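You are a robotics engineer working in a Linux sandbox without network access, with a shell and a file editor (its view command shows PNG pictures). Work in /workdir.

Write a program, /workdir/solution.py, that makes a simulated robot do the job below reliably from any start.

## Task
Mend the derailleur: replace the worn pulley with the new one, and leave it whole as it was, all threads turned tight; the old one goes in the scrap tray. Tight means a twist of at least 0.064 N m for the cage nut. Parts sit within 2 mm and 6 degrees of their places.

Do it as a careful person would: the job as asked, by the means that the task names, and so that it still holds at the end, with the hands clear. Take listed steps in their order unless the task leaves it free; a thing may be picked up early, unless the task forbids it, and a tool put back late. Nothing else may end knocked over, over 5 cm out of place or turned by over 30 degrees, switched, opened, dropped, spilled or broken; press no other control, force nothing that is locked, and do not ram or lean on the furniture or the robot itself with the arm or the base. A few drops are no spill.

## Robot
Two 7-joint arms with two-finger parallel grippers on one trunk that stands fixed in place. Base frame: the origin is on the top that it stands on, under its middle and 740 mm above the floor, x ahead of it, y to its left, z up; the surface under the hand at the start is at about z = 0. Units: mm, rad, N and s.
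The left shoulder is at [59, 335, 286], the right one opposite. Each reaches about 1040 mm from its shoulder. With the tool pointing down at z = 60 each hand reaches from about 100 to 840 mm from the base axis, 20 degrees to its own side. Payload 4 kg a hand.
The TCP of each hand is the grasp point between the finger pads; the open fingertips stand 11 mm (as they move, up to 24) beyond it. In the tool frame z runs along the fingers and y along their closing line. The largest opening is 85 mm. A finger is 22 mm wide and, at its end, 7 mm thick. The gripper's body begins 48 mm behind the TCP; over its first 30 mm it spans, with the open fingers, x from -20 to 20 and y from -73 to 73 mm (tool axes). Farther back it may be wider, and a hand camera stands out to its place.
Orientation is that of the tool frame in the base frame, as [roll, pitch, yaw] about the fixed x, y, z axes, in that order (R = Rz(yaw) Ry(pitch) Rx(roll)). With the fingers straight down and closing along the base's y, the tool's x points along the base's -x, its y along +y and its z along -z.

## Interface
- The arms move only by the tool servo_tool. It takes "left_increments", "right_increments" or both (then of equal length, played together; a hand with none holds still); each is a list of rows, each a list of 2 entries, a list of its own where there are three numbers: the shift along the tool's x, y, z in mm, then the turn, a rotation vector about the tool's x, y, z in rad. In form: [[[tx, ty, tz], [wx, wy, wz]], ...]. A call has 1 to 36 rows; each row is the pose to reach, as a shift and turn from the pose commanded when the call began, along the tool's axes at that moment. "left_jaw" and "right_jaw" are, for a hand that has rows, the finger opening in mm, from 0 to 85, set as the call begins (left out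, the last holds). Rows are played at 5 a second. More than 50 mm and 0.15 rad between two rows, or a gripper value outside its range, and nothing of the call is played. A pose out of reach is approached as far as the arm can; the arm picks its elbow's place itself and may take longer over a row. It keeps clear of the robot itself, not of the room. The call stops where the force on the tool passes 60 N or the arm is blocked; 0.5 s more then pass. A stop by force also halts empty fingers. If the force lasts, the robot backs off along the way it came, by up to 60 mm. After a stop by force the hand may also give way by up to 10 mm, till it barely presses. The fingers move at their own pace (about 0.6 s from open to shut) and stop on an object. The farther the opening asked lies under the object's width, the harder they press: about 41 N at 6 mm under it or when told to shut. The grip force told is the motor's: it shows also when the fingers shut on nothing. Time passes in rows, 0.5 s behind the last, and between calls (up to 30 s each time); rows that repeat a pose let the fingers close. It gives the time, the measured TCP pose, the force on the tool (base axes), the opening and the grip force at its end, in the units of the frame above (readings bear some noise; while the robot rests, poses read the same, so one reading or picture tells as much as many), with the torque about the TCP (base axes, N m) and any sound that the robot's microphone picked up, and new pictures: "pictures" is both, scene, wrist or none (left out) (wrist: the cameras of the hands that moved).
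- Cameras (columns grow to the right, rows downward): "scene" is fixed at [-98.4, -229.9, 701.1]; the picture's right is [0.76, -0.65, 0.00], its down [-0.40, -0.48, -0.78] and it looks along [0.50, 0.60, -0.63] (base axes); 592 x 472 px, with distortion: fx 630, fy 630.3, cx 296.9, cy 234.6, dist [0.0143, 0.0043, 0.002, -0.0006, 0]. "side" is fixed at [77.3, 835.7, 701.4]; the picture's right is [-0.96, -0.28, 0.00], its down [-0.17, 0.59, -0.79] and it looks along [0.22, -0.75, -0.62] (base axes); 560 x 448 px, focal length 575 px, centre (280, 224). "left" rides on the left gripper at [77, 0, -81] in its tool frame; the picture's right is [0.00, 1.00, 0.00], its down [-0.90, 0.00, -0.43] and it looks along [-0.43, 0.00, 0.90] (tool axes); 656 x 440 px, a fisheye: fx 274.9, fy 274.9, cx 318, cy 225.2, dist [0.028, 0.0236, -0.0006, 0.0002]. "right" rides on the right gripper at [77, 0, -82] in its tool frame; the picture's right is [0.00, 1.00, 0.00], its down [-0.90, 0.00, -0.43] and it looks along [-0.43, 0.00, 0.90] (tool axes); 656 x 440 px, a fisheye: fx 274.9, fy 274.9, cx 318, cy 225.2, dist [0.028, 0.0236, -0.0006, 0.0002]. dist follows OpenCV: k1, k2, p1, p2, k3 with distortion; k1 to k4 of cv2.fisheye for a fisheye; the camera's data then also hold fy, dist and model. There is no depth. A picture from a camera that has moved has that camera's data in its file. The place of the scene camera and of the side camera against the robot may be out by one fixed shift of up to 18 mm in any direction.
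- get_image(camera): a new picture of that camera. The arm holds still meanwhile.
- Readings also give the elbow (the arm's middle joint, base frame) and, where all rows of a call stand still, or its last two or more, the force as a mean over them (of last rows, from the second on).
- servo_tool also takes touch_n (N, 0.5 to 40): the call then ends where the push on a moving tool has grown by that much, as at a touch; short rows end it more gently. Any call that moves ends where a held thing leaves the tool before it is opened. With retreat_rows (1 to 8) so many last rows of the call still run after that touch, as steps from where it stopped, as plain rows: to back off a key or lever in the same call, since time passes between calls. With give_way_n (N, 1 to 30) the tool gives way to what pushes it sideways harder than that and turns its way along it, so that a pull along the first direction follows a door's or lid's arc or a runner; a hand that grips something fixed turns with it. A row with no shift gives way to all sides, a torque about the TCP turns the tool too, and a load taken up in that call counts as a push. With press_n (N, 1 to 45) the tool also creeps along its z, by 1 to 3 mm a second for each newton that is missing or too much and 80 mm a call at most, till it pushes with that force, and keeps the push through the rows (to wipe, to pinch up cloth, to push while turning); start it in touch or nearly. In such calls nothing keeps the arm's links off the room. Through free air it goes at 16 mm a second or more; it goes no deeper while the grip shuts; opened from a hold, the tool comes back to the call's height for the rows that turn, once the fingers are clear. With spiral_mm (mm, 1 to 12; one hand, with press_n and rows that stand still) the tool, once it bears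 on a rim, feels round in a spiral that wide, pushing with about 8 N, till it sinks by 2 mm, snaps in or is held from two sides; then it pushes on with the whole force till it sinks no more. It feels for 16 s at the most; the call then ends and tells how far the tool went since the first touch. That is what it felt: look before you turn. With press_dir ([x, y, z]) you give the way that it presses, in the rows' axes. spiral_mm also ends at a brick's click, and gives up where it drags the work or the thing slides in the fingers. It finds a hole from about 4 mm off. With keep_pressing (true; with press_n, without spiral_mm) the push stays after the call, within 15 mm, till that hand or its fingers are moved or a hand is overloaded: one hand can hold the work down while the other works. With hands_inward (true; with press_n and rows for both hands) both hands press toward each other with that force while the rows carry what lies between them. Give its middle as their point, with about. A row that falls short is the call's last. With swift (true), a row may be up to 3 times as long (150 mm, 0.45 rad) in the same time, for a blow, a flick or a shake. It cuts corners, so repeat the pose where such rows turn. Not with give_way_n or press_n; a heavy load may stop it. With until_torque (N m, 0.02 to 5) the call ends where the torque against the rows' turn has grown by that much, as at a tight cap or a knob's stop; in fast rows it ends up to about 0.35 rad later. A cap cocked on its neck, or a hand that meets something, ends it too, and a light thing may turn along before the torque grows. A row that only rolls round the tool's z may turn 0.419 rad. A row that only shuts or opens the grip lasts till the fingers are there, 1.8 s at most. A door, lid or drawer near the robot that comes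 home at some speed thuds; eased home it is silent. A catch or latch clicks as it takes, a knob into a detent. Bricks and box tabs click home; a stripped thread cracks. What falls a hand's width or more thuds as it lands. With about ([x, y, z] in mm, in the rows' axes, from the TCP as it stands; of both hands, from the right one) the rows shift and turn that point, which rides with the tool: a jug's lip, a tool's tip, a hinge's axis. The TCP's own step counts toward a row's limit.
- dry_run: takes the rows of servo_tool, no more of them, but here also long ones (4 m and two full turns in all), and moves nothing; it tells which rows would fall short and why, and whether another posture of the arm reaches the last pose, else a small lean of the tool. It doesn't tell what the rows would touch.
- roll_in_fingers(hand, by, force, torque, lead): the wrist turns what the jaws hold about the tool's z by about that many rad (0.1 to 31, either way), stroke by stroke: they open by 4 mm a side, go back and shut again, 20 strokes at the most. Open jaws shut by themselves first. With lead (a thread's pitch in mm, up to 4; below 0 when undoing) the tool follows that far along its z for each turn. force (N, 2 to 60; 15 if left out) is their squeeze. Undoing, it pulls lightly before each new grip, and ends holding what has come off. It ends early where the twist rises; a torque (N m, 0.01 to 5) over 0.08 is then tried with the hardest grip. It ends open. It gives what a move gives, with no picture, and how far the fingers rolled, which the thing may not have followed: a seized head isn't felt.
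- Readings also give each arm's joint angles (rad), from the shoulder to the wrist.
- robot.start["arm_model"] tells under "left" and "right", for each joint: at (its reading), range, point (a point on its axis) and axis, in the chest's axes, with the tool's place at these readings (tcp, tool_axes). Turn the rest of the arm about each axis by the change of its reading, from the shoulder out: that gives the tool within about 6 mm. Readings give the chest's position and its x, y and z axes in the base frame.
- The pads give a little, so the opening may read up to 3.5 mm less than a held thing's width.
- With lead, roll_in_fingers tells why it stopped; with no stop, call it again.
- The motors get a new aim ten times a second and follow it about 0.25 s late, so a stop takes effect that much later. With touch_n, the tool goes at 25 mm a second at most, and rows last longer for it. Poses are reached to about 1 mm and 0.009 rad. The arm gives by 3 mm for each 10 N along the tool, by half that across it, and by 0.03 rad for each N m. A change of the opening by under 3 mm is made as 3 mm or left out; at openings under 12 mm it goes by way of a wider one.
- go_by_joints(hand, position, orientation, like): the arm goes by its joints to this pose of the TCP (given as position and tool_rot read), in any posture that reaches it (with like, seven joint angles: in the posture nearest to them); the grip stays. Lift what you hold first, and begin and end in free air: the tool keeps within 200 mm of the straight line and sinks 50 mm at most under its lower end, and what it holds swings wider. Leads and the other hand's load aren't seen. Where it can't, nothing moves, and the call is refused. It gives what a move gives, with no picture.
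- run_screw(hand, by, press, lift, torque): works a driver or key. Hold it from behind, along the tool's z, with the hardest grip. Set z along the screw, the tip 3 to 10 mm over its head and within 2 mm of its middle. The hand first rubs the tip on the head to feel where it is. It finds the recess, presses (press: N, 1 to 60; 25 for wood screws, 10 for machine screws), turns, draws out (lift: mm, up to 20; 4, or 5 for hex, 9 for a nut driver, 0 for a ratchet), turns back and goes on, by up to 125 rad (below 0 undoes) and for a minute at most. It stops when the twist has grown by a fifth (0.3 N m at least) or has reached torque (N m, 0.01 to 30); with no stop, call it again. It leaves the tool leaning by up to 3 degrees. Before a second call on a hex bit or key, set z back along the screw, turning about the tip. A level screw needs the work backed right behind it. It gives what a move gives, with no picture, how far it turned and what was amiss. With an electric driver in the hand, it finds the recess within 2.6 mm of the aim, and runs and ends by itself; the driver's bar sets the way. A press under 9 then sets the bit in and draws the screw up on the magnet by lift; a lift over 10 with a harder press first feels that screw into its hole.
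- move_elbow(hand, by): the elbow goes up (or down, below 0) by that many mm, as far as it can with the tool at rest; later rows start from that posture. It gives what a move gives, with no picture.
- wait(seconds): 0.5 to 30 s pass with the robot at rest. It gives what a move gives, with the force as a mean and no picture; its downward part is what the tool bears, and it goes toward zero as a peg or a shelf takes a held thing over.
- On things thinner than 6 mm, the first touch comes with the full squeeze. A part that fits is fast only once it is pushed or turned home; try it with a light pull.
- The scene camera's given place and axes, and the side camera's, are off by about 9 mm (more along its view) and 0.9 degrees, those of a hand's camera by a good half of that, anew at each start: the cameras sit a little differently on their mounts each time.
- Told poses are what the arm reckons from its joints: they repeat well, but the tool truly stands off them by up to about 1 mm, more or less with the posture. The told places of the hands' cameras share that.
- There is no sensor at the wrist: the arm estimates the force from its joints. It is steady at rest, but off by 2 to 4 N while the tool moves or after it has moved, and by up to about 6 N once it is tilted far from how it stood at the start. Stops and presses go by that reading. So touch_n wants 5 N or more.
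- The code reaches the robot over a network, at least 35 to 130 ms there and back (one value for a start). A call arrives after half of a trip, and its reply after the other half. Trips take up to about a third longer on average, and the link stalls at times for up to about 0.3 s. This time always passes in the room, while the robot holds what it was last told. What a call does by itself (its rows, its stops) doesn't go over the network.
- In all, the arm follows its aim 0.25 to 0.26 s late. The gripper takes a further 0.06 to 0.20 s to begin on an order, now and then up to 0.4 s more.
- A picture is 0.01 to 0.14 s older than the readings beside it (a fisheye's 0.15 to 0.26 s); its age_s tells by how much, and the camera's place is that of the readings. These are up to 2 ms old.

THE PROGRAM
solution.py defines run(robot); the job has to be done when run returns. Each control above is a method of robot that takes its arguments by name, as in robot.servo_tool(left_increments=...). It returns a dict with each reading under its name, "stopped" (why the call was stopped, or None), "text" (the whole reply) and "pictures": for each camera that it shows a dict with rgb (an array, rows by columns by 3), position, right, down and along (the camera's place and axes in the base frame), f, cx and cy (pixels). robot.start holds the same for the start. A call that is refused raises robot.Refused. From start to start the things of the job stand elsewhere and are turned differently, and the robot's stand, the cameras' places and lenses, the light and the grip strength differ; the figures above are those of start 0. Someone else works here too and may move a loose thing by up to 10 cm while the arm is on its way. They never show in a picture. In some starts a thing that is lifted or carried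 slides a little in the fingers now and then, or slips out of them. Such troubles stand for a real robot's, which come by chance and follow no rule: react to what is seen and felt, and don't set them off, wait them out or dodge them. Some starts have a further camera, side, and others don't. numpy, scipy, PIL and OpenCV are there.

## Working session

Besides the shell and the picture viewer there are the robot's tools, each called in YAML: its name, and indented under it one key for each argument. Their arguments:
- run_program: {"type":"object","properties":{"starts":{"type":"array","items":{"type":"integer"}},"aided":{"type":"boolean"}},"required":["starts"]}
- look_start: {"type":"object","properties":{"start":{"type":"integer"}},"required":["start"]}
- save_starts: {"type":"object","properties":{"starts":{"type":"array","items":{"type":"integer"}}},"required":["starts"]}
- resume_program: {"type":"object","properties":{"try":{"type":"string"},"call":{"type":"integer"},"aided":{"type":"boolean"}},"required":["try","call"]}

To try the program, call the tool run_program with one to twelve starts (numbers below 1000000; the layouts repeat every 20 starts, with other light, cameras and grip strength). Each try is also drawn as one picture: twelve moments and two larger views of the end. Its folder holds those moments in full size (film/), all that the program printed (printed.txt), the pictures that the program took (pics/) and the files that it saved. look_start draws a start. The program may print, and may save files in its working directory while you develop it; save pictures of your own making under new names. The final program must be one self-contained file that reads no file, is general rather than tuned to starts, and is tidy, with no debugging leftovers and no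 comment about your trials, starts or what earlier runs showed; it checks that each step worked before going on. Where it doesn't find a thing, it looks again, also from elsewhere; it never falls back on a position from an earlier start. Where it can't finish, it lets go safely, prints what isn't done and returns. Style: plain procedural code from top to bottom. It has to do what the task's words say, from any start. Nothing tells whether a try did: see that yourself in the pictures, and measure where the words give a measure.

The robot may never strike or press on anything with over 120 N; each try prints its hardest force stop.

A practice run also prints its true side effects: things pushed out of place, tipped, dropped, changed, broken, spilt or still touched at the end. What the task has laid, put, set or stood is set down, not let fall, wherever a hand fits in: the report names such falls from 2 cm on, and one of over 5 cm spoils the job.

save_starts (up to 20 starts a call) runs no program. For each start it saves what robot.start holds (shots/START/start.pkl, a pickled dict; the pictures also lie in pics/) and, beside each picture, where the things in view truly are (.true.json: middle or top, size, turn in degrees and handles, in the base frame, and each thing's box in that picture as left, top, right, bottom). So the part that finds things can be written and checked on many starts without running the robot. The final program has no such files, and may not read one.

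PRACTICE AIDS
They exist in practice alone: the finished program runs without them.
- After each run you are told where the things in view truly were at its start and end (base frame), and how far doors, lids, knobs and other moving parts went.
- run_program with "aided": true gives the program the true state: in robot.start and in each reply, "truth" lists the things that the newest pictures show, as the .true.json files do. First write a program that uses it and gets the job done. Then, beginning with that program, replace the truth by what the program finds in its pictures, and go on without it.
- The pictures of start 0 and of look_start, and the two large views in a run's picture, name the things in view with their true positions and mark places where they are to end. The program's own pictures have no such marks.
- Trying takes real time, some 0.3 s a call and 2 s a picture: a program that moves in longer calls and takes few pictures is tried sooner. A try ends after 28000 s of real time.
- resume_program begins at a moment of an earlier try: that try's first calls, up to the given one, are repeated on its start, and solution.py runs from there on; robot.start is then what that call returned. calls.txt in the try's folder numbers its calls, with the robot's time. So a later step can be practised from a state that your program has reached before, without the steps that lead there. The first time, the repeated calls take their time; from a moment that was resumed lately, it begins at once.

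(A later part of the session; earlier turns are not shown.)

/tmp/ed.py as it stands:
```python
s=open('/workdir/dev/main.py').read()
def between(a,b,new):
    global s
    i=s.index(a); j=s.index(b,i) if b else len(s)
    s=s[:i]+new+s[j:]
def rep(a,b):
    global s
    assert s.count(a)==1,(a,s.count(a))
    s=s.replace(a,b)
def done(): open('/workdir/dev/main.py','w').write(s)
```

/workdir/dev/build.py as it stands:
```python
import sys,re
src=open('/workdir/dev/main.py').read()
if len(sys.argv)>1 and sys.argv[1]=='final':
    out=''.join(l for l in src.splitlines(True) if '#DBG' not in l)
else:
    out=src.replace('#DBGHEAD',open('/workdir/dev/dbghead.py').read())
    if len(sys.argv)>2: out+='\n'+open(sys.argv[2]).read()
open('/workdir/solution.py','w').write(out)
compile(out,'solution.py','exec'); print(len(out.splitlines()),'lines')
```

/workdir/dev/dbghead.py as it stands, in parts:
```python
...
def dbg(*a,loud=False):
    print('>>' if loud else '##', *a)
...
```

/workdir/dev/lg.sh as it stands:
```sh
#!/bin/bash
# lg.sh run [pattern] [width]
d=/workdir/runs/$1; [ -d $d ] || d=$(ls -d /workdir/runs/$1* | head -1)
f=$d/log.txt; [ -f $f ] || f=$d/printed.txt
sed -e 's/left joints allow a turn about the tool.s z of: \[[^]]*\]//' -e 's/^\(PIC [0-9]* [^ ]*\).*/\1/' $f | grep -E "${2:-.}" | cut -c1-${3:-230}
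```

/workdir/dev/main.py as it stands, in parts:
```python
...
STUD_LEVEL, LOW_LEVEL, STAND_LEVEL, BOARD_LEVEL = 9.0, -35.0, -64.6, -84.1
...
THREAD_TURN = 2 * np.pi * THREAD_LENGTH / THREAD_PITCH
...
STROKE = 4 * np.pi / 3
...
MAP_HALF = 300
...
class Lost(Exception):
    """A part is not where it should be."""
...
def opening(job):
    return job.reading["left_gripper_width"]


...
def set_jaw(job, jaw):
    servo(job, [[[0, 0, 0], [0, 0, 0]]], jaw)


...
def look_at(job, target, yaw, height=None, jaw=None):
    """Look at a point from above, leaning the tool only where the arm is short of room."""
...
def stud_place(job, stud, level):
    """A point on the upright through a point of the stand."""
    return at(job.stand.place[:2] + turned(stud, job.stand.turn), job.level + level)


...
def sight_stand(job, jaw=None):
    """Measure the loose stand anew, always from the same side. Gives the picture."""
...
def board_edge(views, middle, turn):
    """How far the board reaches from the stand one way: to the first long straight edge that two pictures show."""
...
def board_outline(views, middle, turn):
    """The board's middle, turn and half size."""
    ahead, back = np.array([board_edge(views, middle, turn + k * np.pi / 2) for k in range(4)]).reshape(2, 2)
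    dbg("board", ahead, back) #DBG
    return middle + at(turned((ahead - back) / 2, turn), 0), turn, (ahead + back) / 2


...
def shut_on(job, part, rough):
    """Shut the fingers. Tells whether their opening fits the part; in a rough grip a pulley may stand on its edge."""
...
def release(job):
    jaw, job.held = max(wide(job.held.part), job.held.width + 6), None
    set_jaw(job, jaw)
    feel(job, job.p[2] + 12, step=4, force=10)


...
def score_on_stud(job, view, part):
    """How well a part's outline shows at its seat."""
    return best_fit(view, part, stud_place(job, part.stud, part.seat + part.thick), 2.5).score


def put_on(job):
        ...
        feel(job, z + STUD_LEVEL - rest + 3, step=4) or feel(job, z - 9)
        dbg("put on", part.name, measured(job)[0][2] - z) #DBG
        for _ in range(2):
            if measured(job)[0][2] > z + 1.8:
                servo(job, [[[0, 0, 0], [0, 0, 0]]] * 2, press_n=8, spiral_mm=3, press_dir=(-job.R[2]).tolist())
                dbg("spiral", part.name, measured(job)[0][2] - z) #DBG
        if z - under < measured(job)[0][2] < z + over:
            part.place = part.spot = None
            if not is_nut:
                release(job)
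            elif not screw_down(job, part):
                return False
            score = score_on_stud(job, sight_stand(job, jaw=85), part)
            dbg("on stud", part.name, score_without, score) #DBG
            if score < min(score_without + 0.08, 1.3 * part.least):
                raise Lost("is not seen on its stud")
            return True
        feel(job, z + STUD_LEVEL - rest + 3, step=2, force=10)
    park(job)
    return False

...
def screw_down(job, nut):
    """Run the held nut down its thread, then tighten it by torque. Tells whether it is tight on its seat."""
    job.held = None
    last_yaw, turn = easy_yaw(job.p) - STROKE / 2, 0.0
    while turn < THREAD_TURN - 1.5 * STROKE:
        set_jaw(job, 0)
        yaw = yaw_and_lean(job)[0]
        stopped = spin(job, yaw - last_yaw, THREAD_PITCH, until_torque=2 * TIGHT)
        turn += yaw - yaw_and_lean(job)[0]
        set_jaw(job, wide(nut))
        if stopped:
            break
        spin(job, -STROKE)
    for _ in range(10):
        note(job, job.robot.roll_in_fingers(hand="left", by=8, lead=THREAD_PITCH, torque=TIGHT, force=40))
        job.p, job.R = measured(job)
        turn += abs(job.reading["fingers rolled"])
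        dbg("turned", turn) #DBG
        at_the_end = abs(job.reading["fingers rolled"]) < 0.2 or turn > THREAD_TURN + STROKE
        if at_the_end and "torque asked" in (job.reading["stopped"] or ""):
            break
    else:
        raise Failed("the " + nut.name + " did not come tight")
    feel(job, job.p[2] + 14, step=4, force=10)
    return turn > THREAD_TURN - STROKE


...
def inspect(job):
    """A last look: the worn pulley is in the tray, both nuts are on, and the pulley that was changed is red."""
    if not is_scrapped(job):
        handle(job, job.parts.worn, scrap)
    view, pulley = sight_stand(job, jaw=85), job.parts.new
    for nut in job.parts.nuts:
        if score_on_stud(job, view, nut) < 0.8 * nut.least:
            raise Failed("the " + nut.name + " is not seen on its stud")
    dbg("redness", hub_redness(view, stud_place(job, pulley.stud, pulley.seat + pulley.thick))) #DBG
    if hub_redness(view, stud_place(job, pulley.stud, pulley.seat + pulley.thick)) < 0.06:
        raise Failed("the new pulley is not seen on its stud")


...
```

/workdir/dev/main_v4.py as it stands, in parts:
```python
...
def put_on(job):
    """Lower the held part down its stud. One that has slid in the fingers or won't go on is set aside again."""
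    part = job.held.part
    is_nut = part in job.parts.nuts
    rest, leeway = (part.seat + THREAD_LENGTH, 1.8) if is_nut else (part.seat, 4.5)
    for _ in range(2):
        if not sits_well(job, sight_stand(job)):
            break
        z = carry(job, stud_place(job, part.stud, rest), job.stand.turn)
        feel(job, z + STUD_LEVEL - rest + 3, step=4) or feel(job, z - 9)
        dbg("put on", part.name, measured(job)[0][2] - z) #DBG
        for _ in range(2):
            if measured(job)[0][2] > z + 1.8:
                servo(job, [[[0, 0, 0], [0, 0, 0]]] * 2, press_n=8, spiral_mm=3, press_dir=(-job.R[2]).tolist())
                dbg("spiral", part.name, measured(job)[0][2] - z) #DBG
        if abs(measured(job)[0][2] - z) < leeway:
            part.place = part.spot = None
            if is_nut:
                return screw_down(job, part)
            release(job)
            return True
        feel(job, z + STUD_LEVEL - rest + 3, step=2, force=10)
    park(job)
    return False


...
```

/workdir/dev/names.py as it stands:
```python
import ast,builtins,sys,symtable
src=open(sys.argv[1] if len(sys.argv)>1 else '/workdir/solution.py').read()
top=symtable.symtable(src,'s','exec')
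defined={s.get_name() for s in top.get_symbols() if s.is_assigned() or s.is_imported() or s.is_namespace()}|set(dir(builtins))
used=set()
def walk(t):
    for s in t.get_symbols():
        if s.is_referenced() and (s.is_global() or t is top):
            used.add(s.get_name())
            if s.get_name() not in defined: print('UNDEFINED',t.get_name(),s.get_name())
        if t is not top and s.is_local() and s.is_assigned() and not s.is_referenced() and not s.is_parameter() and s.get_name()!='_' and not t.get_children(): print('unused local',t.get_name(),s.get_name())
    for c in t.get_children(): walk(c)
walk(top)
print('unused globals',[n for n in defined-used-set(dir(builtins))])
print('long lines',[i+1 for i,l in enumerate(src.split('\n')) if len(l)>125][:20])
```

```bash
cd /workdir && cat > /tmp/e1.py <<'E'
exec(open('/tmp/ed.py').read())
rep('''            if not is_nut:
                release(job)
            elif not screw_down(job, part):
                return False
            score =''','''            if is_nut:
                return screw_down(job, part)
            release(job)
            score =''')
rep('''    while turn < THREAD_TURN - 1.5 * STROKE:
        set_jaw(job, 0)
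''','''    while turn < THREAD_TURN - 1.5 * STROKE:
        if not shut_on(job, nut, rough=False):
            raise Lost("came off its stud")
        dbg("nut width", opening(job)) #DBG
''')
rep('''    view, pulley = sight_stand(job, jaw=85), job.parts.new
    for nut in job.parts.nuts:
        if score_on_stud(job, view, nut) < 0.8 * nut.least:
''','''    view, pulley = sight_stand(job, jaw=85), job.parts.new
    for nut in job.parts.nuts:
        above = look_at(job, stud_place(job, nut.stud, STUD_LEVEL), job.stand.turn)
        dbg("last look", nut.name, score_on_stud(job, view, nut), above and score_on_stud(job, above, nut)) #DBG
        if score_on_stud(job, above or view, nut) < 0.8 * nut.least:
''')
rep('''    """The board's middle, turn and half size."""
    ahead, back = np.array([board_edge(views, middle, turn + k * np.pi / 2) for k in range(4)]).reshape(2, 2)
''','''    """The board's middle, turn and half size. An edge that doesn't show is taken to be as far off as the opposite one."""
    reaches = np.array([board_edge(views, middle, turn + k * np.pi / 2) for k in range(4)]).reshape(2, 2)
    ahead, back = np.where(reaches < MAP_HALF, reaches, reaches[::-1])
''')
done()
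E
python3 /tmp/e1.py && diff dev/main_v10.py dev/main.py; python3 dev/build.py final; python3 dev/names.py | tail -1; python3 dev/build.py; grep -n 'truth' dev/dbghead.py | head
```

```text
652,653c652,654
<     """The board's middle, turn and half size."""
<     ahead, back = np.array([board_edge(views, middle, turn + k * np.pi / 2) for k in range(4)]).reshape(2, 2)
---
>     """The board's middle, turn and half size. An edge that doesn't show is taken to be as far off as the opposite one."""
>     reaches = np.array([board_edge(views, middle, turn + k * np.pi / 2) for k in range(4)]).reshape(2, 2)
>     ahead, back = np.where(reaches < MAP_HALF, reaches, reaches[::-1])
1257,1260c1258,1260
<             if not is_nut:
<                 release(job)
<             elif not screw_down(job, part):
<                 return False
---
>             if is_nut:
>                 return screw_down(job, part)
>             release(job)
1313c1313,1315
<         set_jaw(job, 0)
---
>         if not shut_on(job, nut, rough=False):
>             raise Lost("came off its stud")
>         dbg("nut width", opening(job)) #DBG
1406c1408,1410
<         if score_on_stud(job, view, nut) < 0.8 * nut.least:
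---
>         above = look_at(job, stud_place(job, nut.stud, STUD_LEVEL), job.stand.turn)
>         dbg("last look", nut.name, score_on_stud(job, view, nut), above and score_on_stud(job, above, nut)) #DBG
>         if score_on_stud(job, above or view, nut) < 0.8 * nut.least:
1424 lines
long lines []
1505 lines
19:    extra=' | '.join(l for l in r['text'].split('\n') if not l.startswith(('right_','chest','left_','time_s','truth','stops so far')))
24:    pic=reply['pictures']['left']; _D.truth=reply.get('truth',[])
25:    T=[t for t in reply.get('truth',[]) if any(k in t['name'] for k in ('nut','plate','shield','pulley','stand','tray')) and 'end plate' not in t['name'] and 'block' not in t['name']]
26:    pickle.dump(dict(pic=pic,last={k:v for k,v in job.reading.items() if k not in('pictures','text')},truth=T,mount=job.mount,level=job.level,where=_where(),held=job.held and job.held.part.name,stand=job.stand,tray=job.tray,tag=getattr(_D,'tag',None)),open('v%03d.pkl'%_D.n,'wb'))
```

run_program:
  starts: [321,206,331,330]

```text
start 321: the program ran to its end; ended at 1575 s after 945 calls; force stops 0; side effects: none; picture: runs/030_start321/film.png
truly, at the start (base frame, mm): dust shield middle [365.0, 82.0, 88.0], turned -90.0 degrees; pulley middle [255.0, -70.0, 21.0], turned -90.0 degrees; dust shield middle [365.0, 18.0, 88.0], turned -90.0 degrees; pulley middle [365.0, 18.0, 82.0], turned -90.0 degrees; outer cage plate middle [365.0, 50.0, 92.0], turned -90.0 degrees; cage nut middle [365.0, 82.0, 98.0], turned -90.0 degrees; cage nut middle [365.0, 18.0, 98.0], turned -90.0 degrees; worn pulley middle [365.0, 82.0, 82.0], turned -90.0 degrees; scrap tray top [375.0, -108.0, 13.0], turned -90.0 degrees; pedal cage frame middle [435.0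, -255.0, 65.0], turned -90.0 degrees; tread block middle [440.0, -352.0, 53.0], turned -90.0 degrees; outer end plate middle [365.0, -255.0, 20.0], turned -90.0 degrees; tread block middle [360.0, -352.0, 53.0], turned -90.0 degrees; scrap tray middle [375.0, -108.0, 22.0], turned -90.0 degrees; block board middle [340.0, -290.0, 14.0], turned -90.0 degrees; black dust cap middle [298.0, -255.0, 22.0], turned -90.0 degrees
truly, at the end (base frame, mm): dust shield middle [363.0, 83.0, 88.0], turned -89.0 degrees; pulley middle [363.0, 83.0, 82.0], turned -82.0 degrees; dust shield middle [363.0, 20.0, 88.0], turned -93.0 degrees; pulley middle [364.0, 19.0, 82.0], turned -93.0 degrees; outer cage plate middle [363.0, 52.0, 92.0], turned -90.0 degrees; cage nut middle [363.0, 84.0, 98.0], turned 70.0 degrees; cage nut middle [363.0, 20.0, 98.0], turned 150.0 degrees; worn pulley middle [375.0, -110.0, 17.0], turned -90.0 degrees; scrap tray top [375.0, -108.0, 13.0], turned -90.0 degrees; derailleur stand middle [363.0, 47.0, 56.0], turned -90.0 degrees; scrap tray middle [375.0, -108.0, 22.0], turned -90.0 degrees; derailleur board middle [350.0, 50.0, 11.0], turned -90.0 degrees; pedal cage frame middle [435.0, -255.0, 65.0], turned -90.0 degrees; outer end plate middle [365.0, -255.0, 20.0], turned -90.0 degrees; derailleur leaflet middle [618.0, 85.0, 133.0], turned -90.0 degrees; black dust cap middle [298.0, -255.0, 22.0], turned -90.0 degrees
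The cage plate slipped out of the fingers.
>> attempt 0 cage plate take False
>> attempt 1 cage plate fish False
>> attempt 2 cage plate fish False
>> attempt 3 cage plate fish False
>> attempt 4 cage plate fish True
The derailleur is mended.

start 206: the program ran to its end; ended at 1273 s after 734 calls; force stops 0; side effects: none; picture: runs/030_start206/film.png
truly, at the start (base frame, mm): dust shield middle [365.0, 332.0, 88.0], turned -90.0 degrees; pulley middle [255.0, 180.0, 21.0], turned -90.0 degrees; dust shield middle [365.0, 268.0, 88.0], turned -90.0 degrees; pulley middle [365.0, 268.0, 82.0], turned -90.0 degrees; outer cage plate middle [365.0, 300.0, 92.0], turned -90.0 degrees; cage nut middle [365.0, 332.0, 98.0], turned -90.0 degrees; cage nut middle [365.0, 268.0, 98.0], turned -90.0 degrees; worn pulley middle [365.0, 332.0, 82.0], turned -90.0 degrees; scrap tray top [359.0, 150.0, 13.0], turned -80.0 degrees; pedal cage frame middle [435.0, -5.0, 65.0], turned -90.0 degrees; outer end plate middle [365.0, -5.0, 20.0], turned -90.0 degrees; tread block middle [360.0, -102.0, 53.0], turned -90.0 degrees; black dust cap middle [298.0, -5.0, 22.0], turned -90.0 degrees; tread block middle [440.0, -102.0, 53.0], turned -90.0 degrees; chrome barrel middle [295.0, -102.0, 52.0], turned -90.0 degrees; scrap tray middle [359.0, 150.0, 22.0], turned -80.0 degrees
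truly, at the end (base frame, mm): dust shield middle [364.0, 332.0, 88.0], turned -140.0 degrees; pulley middle [364.0, 332.0, 82.0], turned -32.0 degrees; dust shield middle [364.0, 268.0, 88.0], turned -89.0 degrees; pulley middle [364.0, 268.0, 82.0], turned -89.0 degrees; outer cage plate middle [364.0, 300.0, 92.0], turned -89.0 degrees; cage nut middle [363.0, 332.0, 98.0], turned 109.0 degrees; cage nut middle [364.0, 268.0, 98.0], turned 60.0 degrees; worn pulley middle [360.0, 149.0, 17.0], turned -74.0 degrees; scrap tray top [359.0, 150.0, 13.0], turned -80.0 degrees; derailleur stand middle [364.0, 296.0, 56.0], turned -89.0 degrees; scrap tray middle [359.0, 150.0, 22.0], turned -80.0 degrees; derailleur board middle [350.0, 300.0, 11.0], turned -90.0 degrees; derailleur leaflet middle [614.0, 301.0, 133.0], turned -91.0 degrees; pedal cage frame middle [435.0, -5.0, 65.0], turned -90.0 degrees; outer end plate middle [365.0, -5.0, 20.0], turned -90.0 degrees; black dust cap middle [298.0, -5.0, 22.0], turned -90.0 degrees
The derailleur is mended.

start 331: the program ran to its end; ended at 1283 s after 749 calls; force stops 0; side effects: none; picture: runs/030_start331/film.png
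truly, at the start (base frame, mm): dust shield middle [315.0, 432.0, 88.0], turned -90.0 degrees; pulley middle [205.0, 280.0, 21.0], turned -90.0 degrees; dust shield middle [315.0, 368.0, 88.0], turned -90.0 degrees; pulley middle [315.0, 368.0, 82.0], turned -90.0 degrees; outer cage plate middle [315.0, 400.0, 92.0], turned -90.0 degrees; cage nut middle [315.0, 432.0, 98.0], turned -90.0 degrees; cage nut middle [315.0, 368.0, 98.0], turned -90.0 degrees; worn pulley middle [315.0, 432.0, 82.0], turned -90.0 degrees; scrap tray top [325.0, 242.0, 13.0], turned -90.0 degrees; derailleur leaflet middle [563.0, 400.0, 133.0], turned -90.0 degrees; derailleur stand middle [315.0, 396.0, 56.0], turned -90.0 degrees; tread block middle [390.0, -2.0, 53.0], turned -90.0 degrees; pedal cage frame middle [385.0, 95.0, 65.0], turned -90.0 degrees; tread block middle [310.0, -2.0, 53.0], turned -90.0 degrees; derailleur board middle [300.0, 400.0, 11.0], turned -90.0 degrees; chrome barrel middle [245.0, -2.0, 52.0], turned -90.0 degrees
truly, at the end (base frame, mm): dust shield middle [315.0, 433.0, 88.0], turned 116.0 degrees; pulley middle [316.0, 433.0, 82.0], turned 16.0 degrees; dust shield middle [315.0, 369.0, 88.0], turned -90.0 degrees; pulley middle [315.0, 368.0, 82.0], turned -90.0 degrees; outer cage plate middle [315.0, 401.0, 92.0], turned -90.0 degrees; cage nut middle [315.0, 433.0, 98.0], turned -1.0 degrees; cage nut middle [315.0, 369.0, 98.0], turned -1.0 degrees; worn pulley middle [326.0, 239.0, 17.0], turned -90.0 degrees; scrap tray top [325.0, 242.0, 13.0], turned -90.0 degrees; derailleur stand middle [315.0, 396.0, 56.0], turned -90.0 degrees; scrap tray middle [325.0, 242.0, 22.0], turned -90.0 degrees; derailleur board middle [300.0, 400.0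, 11.0], turned -90.0 degrees; derailleur leaflet middle [563.0, 400.0, 133.0], turned -90.0 degrees; pedal cage frame middle [385.0, 95.0, 65.0], turned -90.0 degrees; outer end plate middle [315.0, 95.0, 20.0], turned -90.0 degrees; black dust cap middle [248.0, 95.0, 22.0], turned -90.0 degrees
The derailleur is mended.

start 330: the program ran to its end; ended at 1296 s after 814 calls; force stops 0; side effects: none; picture: runs/030_start330/film.png
truly, at the start (base frame, mm): dust shield middle [365.0, 432.0, 77.0], turned -90.0 degrees; dust shield middle [365.0, 432.0, 88.0], turned -90.0 degrees; pulley middle [255.0, 280.0, 21.0], turned -90.0 degrees; dust shield middle [365.0, 368.0, 88.0], turned -90.0 degrees; pulley middle [365.0, 368.0, 82.0], turned -90.0 degrees; outer cage plate middle [365.0, 400.0, 92.0], turned -90.0 degrees; cage nut middle [365.0, 432.0, 98.0], turned -90.0 degrees; cage nut middle [365.0, 368.0, 98.0], turned -90.0 degrees; worn pulley middle [365.0, 432.0, 82.0], turned -90.0 degrees; scrap tray top [375.0, 242.0, 13.0], turned -90.0 degrees; tread block middle [360.0, -2.0, 53.0], turned -90.0 degrees; tread block middle [440.0, -2.0, 53.0], turned -90.0 degrees; chrome barrel middle [295.0, -2.0, 52.0], turned -90.0 degrees; pedal cage frame middle [435.0, 95.0, 65.0], turned -90.0 degrees; outer end plate middle [365.0, 95.0, 20.0], turned -90.0 degrees; black dust cap middle [298.0, 95.0, 22.0], turned -90.0 degrees
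truly, at the end (base frame, mm): dust shield middle [364.0, 432.0, 88.0], turned -117.0 degrees; pulley middle [364.0, 432.0, 82.0], turned 1.0 degrees; dust shield middle [364.0, 368.0, 88.0], turned -89.0 degrees; pulley middle [364.0, 368.0, 82.0], turned -89.0 degrees; outer cage plate middle [365.0, 400.0, 92.0], turned -89.0 degrees; cage nut middle [364.0, 432.0, 98.0], turned -30.0 degrees; cage nut middle [364.0, 368.0, 98.0], turned 0.0 degrees; worn pulley middle [377.0, 240.0, 17.0], turned -90.0 degrees; scrap tray top [376.0, 242.0, 13.0], turned -90.0 degrees; derailleur stand middle [364.0, 396.0, 56.0], turned -89.0 degrees; scrap tray middle [376.0, 242.0, 22.0], turned -90.0 degrees; derailleur board middle [351.0, 400.0, 11.0], turned -90.0 degrees; derailleur leaflet middle [614.0, 388.0, 133.0], turned -88.0 degrees; pedal cage frame middle [435.0, 95.0, 65.0], turned -90.0 degrees; outer end plate middle [365.0, 95.0, 20.0], turned -90.0 degrees; black dust cap middle [298.0, 95.0, 22.0], turned -90.0 degrees
>> attempt 0 cage plate take False
>> attempt 1 cage plate fish True
The derailleur is mended.
```

```bash
cd /workdir; for s in 321 206 331 330; do echo == $s; dev/lg.sh 030_start$s '## (board|last look|turned|redness)' 120 | tr '\n' ';'; echo; dev/lg.sh 030_start$s '## nut width' | awk '{print $4}' | tr '\n' ' '; echo; done; grep -B1 -h '## turned' runs/030_start321/log.txt | cut -c1-520 | head -12; dev/lg.sh 030_start330 '## .*(plate|ground)' 170
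```

```text
== 321
## board [219 128] [218 158];## turned 39.109782687184264;## turned 39.14478268718426;## turned 37.230461805957056;## turned 37.26546180595705;## last look first cage nut 0.9339790601937735 0.9094137143659078;## last look second cage nut 0.6192547762292967 0.940107851101851;## redness 0.2046788;
12.0 12.0 12.0 12.0 12.0 12.0 12.0 12.0 12.0 12.0 12.0 12.0 12.0 12.0 12.0 12.0 
== 206
## board [219 129] [219 158];## turned 39.41307349727384;## turned 42.39807349727384;## turned 45.38307349727384;## turned 41.21762945822143;## turned 41.25262945822143;## last look first cage nut 0.8025699250164976 0.9045209511825258;## last look second cage nut 0.6016849973084845 0.9074588993393411;## redness 0.1368421;
12.0 12.0 12.0 12.0 12.0 12.0 12.0 12.0 12.0 12.0 12.0 12.0 12.0 12.0 12.0 12.0 
== 331
## board [241 128] [219 159];## turned 38.93545047082832;## turned 38.952450470828325;## turned 39.1956773559972;## turned 40.888677355997196;## turned 46.141677355997196;## last look first cage nut 0.9090077559328137 0.9566795739157519;## last look second cage nut 0.827097877468745 0.9612674857102581;## redness 0.17954403;
11.9 11.9 11.9 11.9 11.9 11.9 11.9 11.9 11.9 11.9 11.9 11.9 11.9 11.9 11.9 11.9 11.9 11.9 
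== 330
## board [221 130] [219 158];## turned 39.43282369081947;## turned 39.44982369081947;## turned 39.21596133245699;## turned 39.232961332456995;## last look first cage nut 0.9679200709570474 0.9548646280704504;## last look second cage nut 0.7478881912229874 0.9796846195784124;## redness 0.16102204;
12.2 12.2 12.2 12.2 12.2 12.2 12.2 12.2 12.2 12.2 12.2 12.2 12.2 12.2 12.2 12.2 12.2 12.2 
  1340.0 rt2262 handle/put_on/screw_down p[363.   83.8 118.8] e[-0.3  0.9 -0.5] F[0.2, 0.0, -1.4] Tz-0.03 w19.2/0.1 J fingers rolled: 5.428 | strokes: 4 | stopped: the twist at the wrist rose to the torque asked for
## turned 39.109782687184264
  1351.5 rt2300 handle/put_on/screw_down p[363.   83.9 118.7] e[ 0.   0.1 -0.1] F[0.2, -0.6, -0.3] Tz-0.09 w19.2/0.1 J fingers rolled: 0.035 | strokes: 2 | stopped: the twist at the wrist rose to the torque asked for
## turned 39.14478268718426
--
  1510.3 rt2745 handle/put_on/screw_down p[363.2  19.3 118. ] e[-0.2 -0.7  0.5] F[-0.5, -1.8, -0.7] Tz-0.03 w19.2/0.2 J fingers rolled: 3.438 | strokes: 3 | stopped: the twist at the wrist rose to the torque asked for
## turned 37.230461805957056
  1521.8 rt2780 handle/put_on/screw_down p[363.1  19.8 117.8] e[-0.1  0.5 -0.2] F[-0.1, -1.1, -1.0] Tz-0.01 w19.5/0.0 J fingers rolled: 0.035 | strokes: 2 | stopped: the twist at the wrist rose to the torque asked for
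## turned 37.26546180595705
## CHECK ck_park_cage_plate.pkl 409.2
## gripped cage plate [-0.18  0.03 23.84] 16.0
## park cage plate [342.09  552.91   10.464] -0.39953932016783966
## ground -7.96319771966645
## ground -0.09398752332977978
## CHECK ck_put_on_cage_plate.pkl 736.1
## crossing cage plate [342.91 553.89  14.46] [344.52 556.7   29.71] 4.118349451956958 0.6660607842682058 0.20202023734956948
## searched cage plate (array([349. , 522.9,  12.7]), array([0.004, 0.011, 1.   ]), np.float64(0.784561555548889))
## gripped cage plate [17.95 -0.01 24.28] 16.0
## park cage plate [342.09  552.91   10.464] -0.40640821975800634
## crossing cage plate [341.82 545.59  14.46] [342.08 545.63  14.24] 0.5339027011994435 0.7130501350545175 0.917634888353851
## ground -0.44814668654120027
## gripped cage plate [ 0.16 -0.08 23.78] 16.0
## in hand cage plate [ 0.2  -0.38] 0.7624720807757996
## put on cage plate 0.15170174753754395
## on stud cage plate 0.5657210612582535 0.8041165705760052
## ground -0.5458441019312588
## ground -0.3458441019312559
```

```bash
cd /workdir && cp dev/main.py dev/main_v11.py && python3 dev/build.py final && cp solution.py dev/final_v11.py; grep -ciE 'dbg|pickle|truth|open\(' solution.py; grep -n '#' solution.py; ls runs | grep -E 'start3[4-6][0-9]'; ls shots | grep -E '^3[4-6][0-9]$'
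```

```text
1424 lines
0
16:# Sizes of the work. Levels count from the top of the outer cage plate.
26:# How the arm works.
47:# ---------------------------------------------------------------- geometry
149:# ---------------------------------------------------------------- pictures
293:# ---------------------------------------------------------------- the arm
396:    # A last step by joints clears what the rows left over, and brings the elbow back over the line to the wrist.
441:# ---------------------------------------------------------------- finding the work
875:# ---------------------------------------------------------------- handling the parts
903:            # The fingertips reach farther as they shut on, and must not catch anything on their way.
1153:        # A nut that is held across its corners lay on its side. Set down leaning the other way, it comes to stand.
1357:# ---------------------------------------------------------------- the job
```

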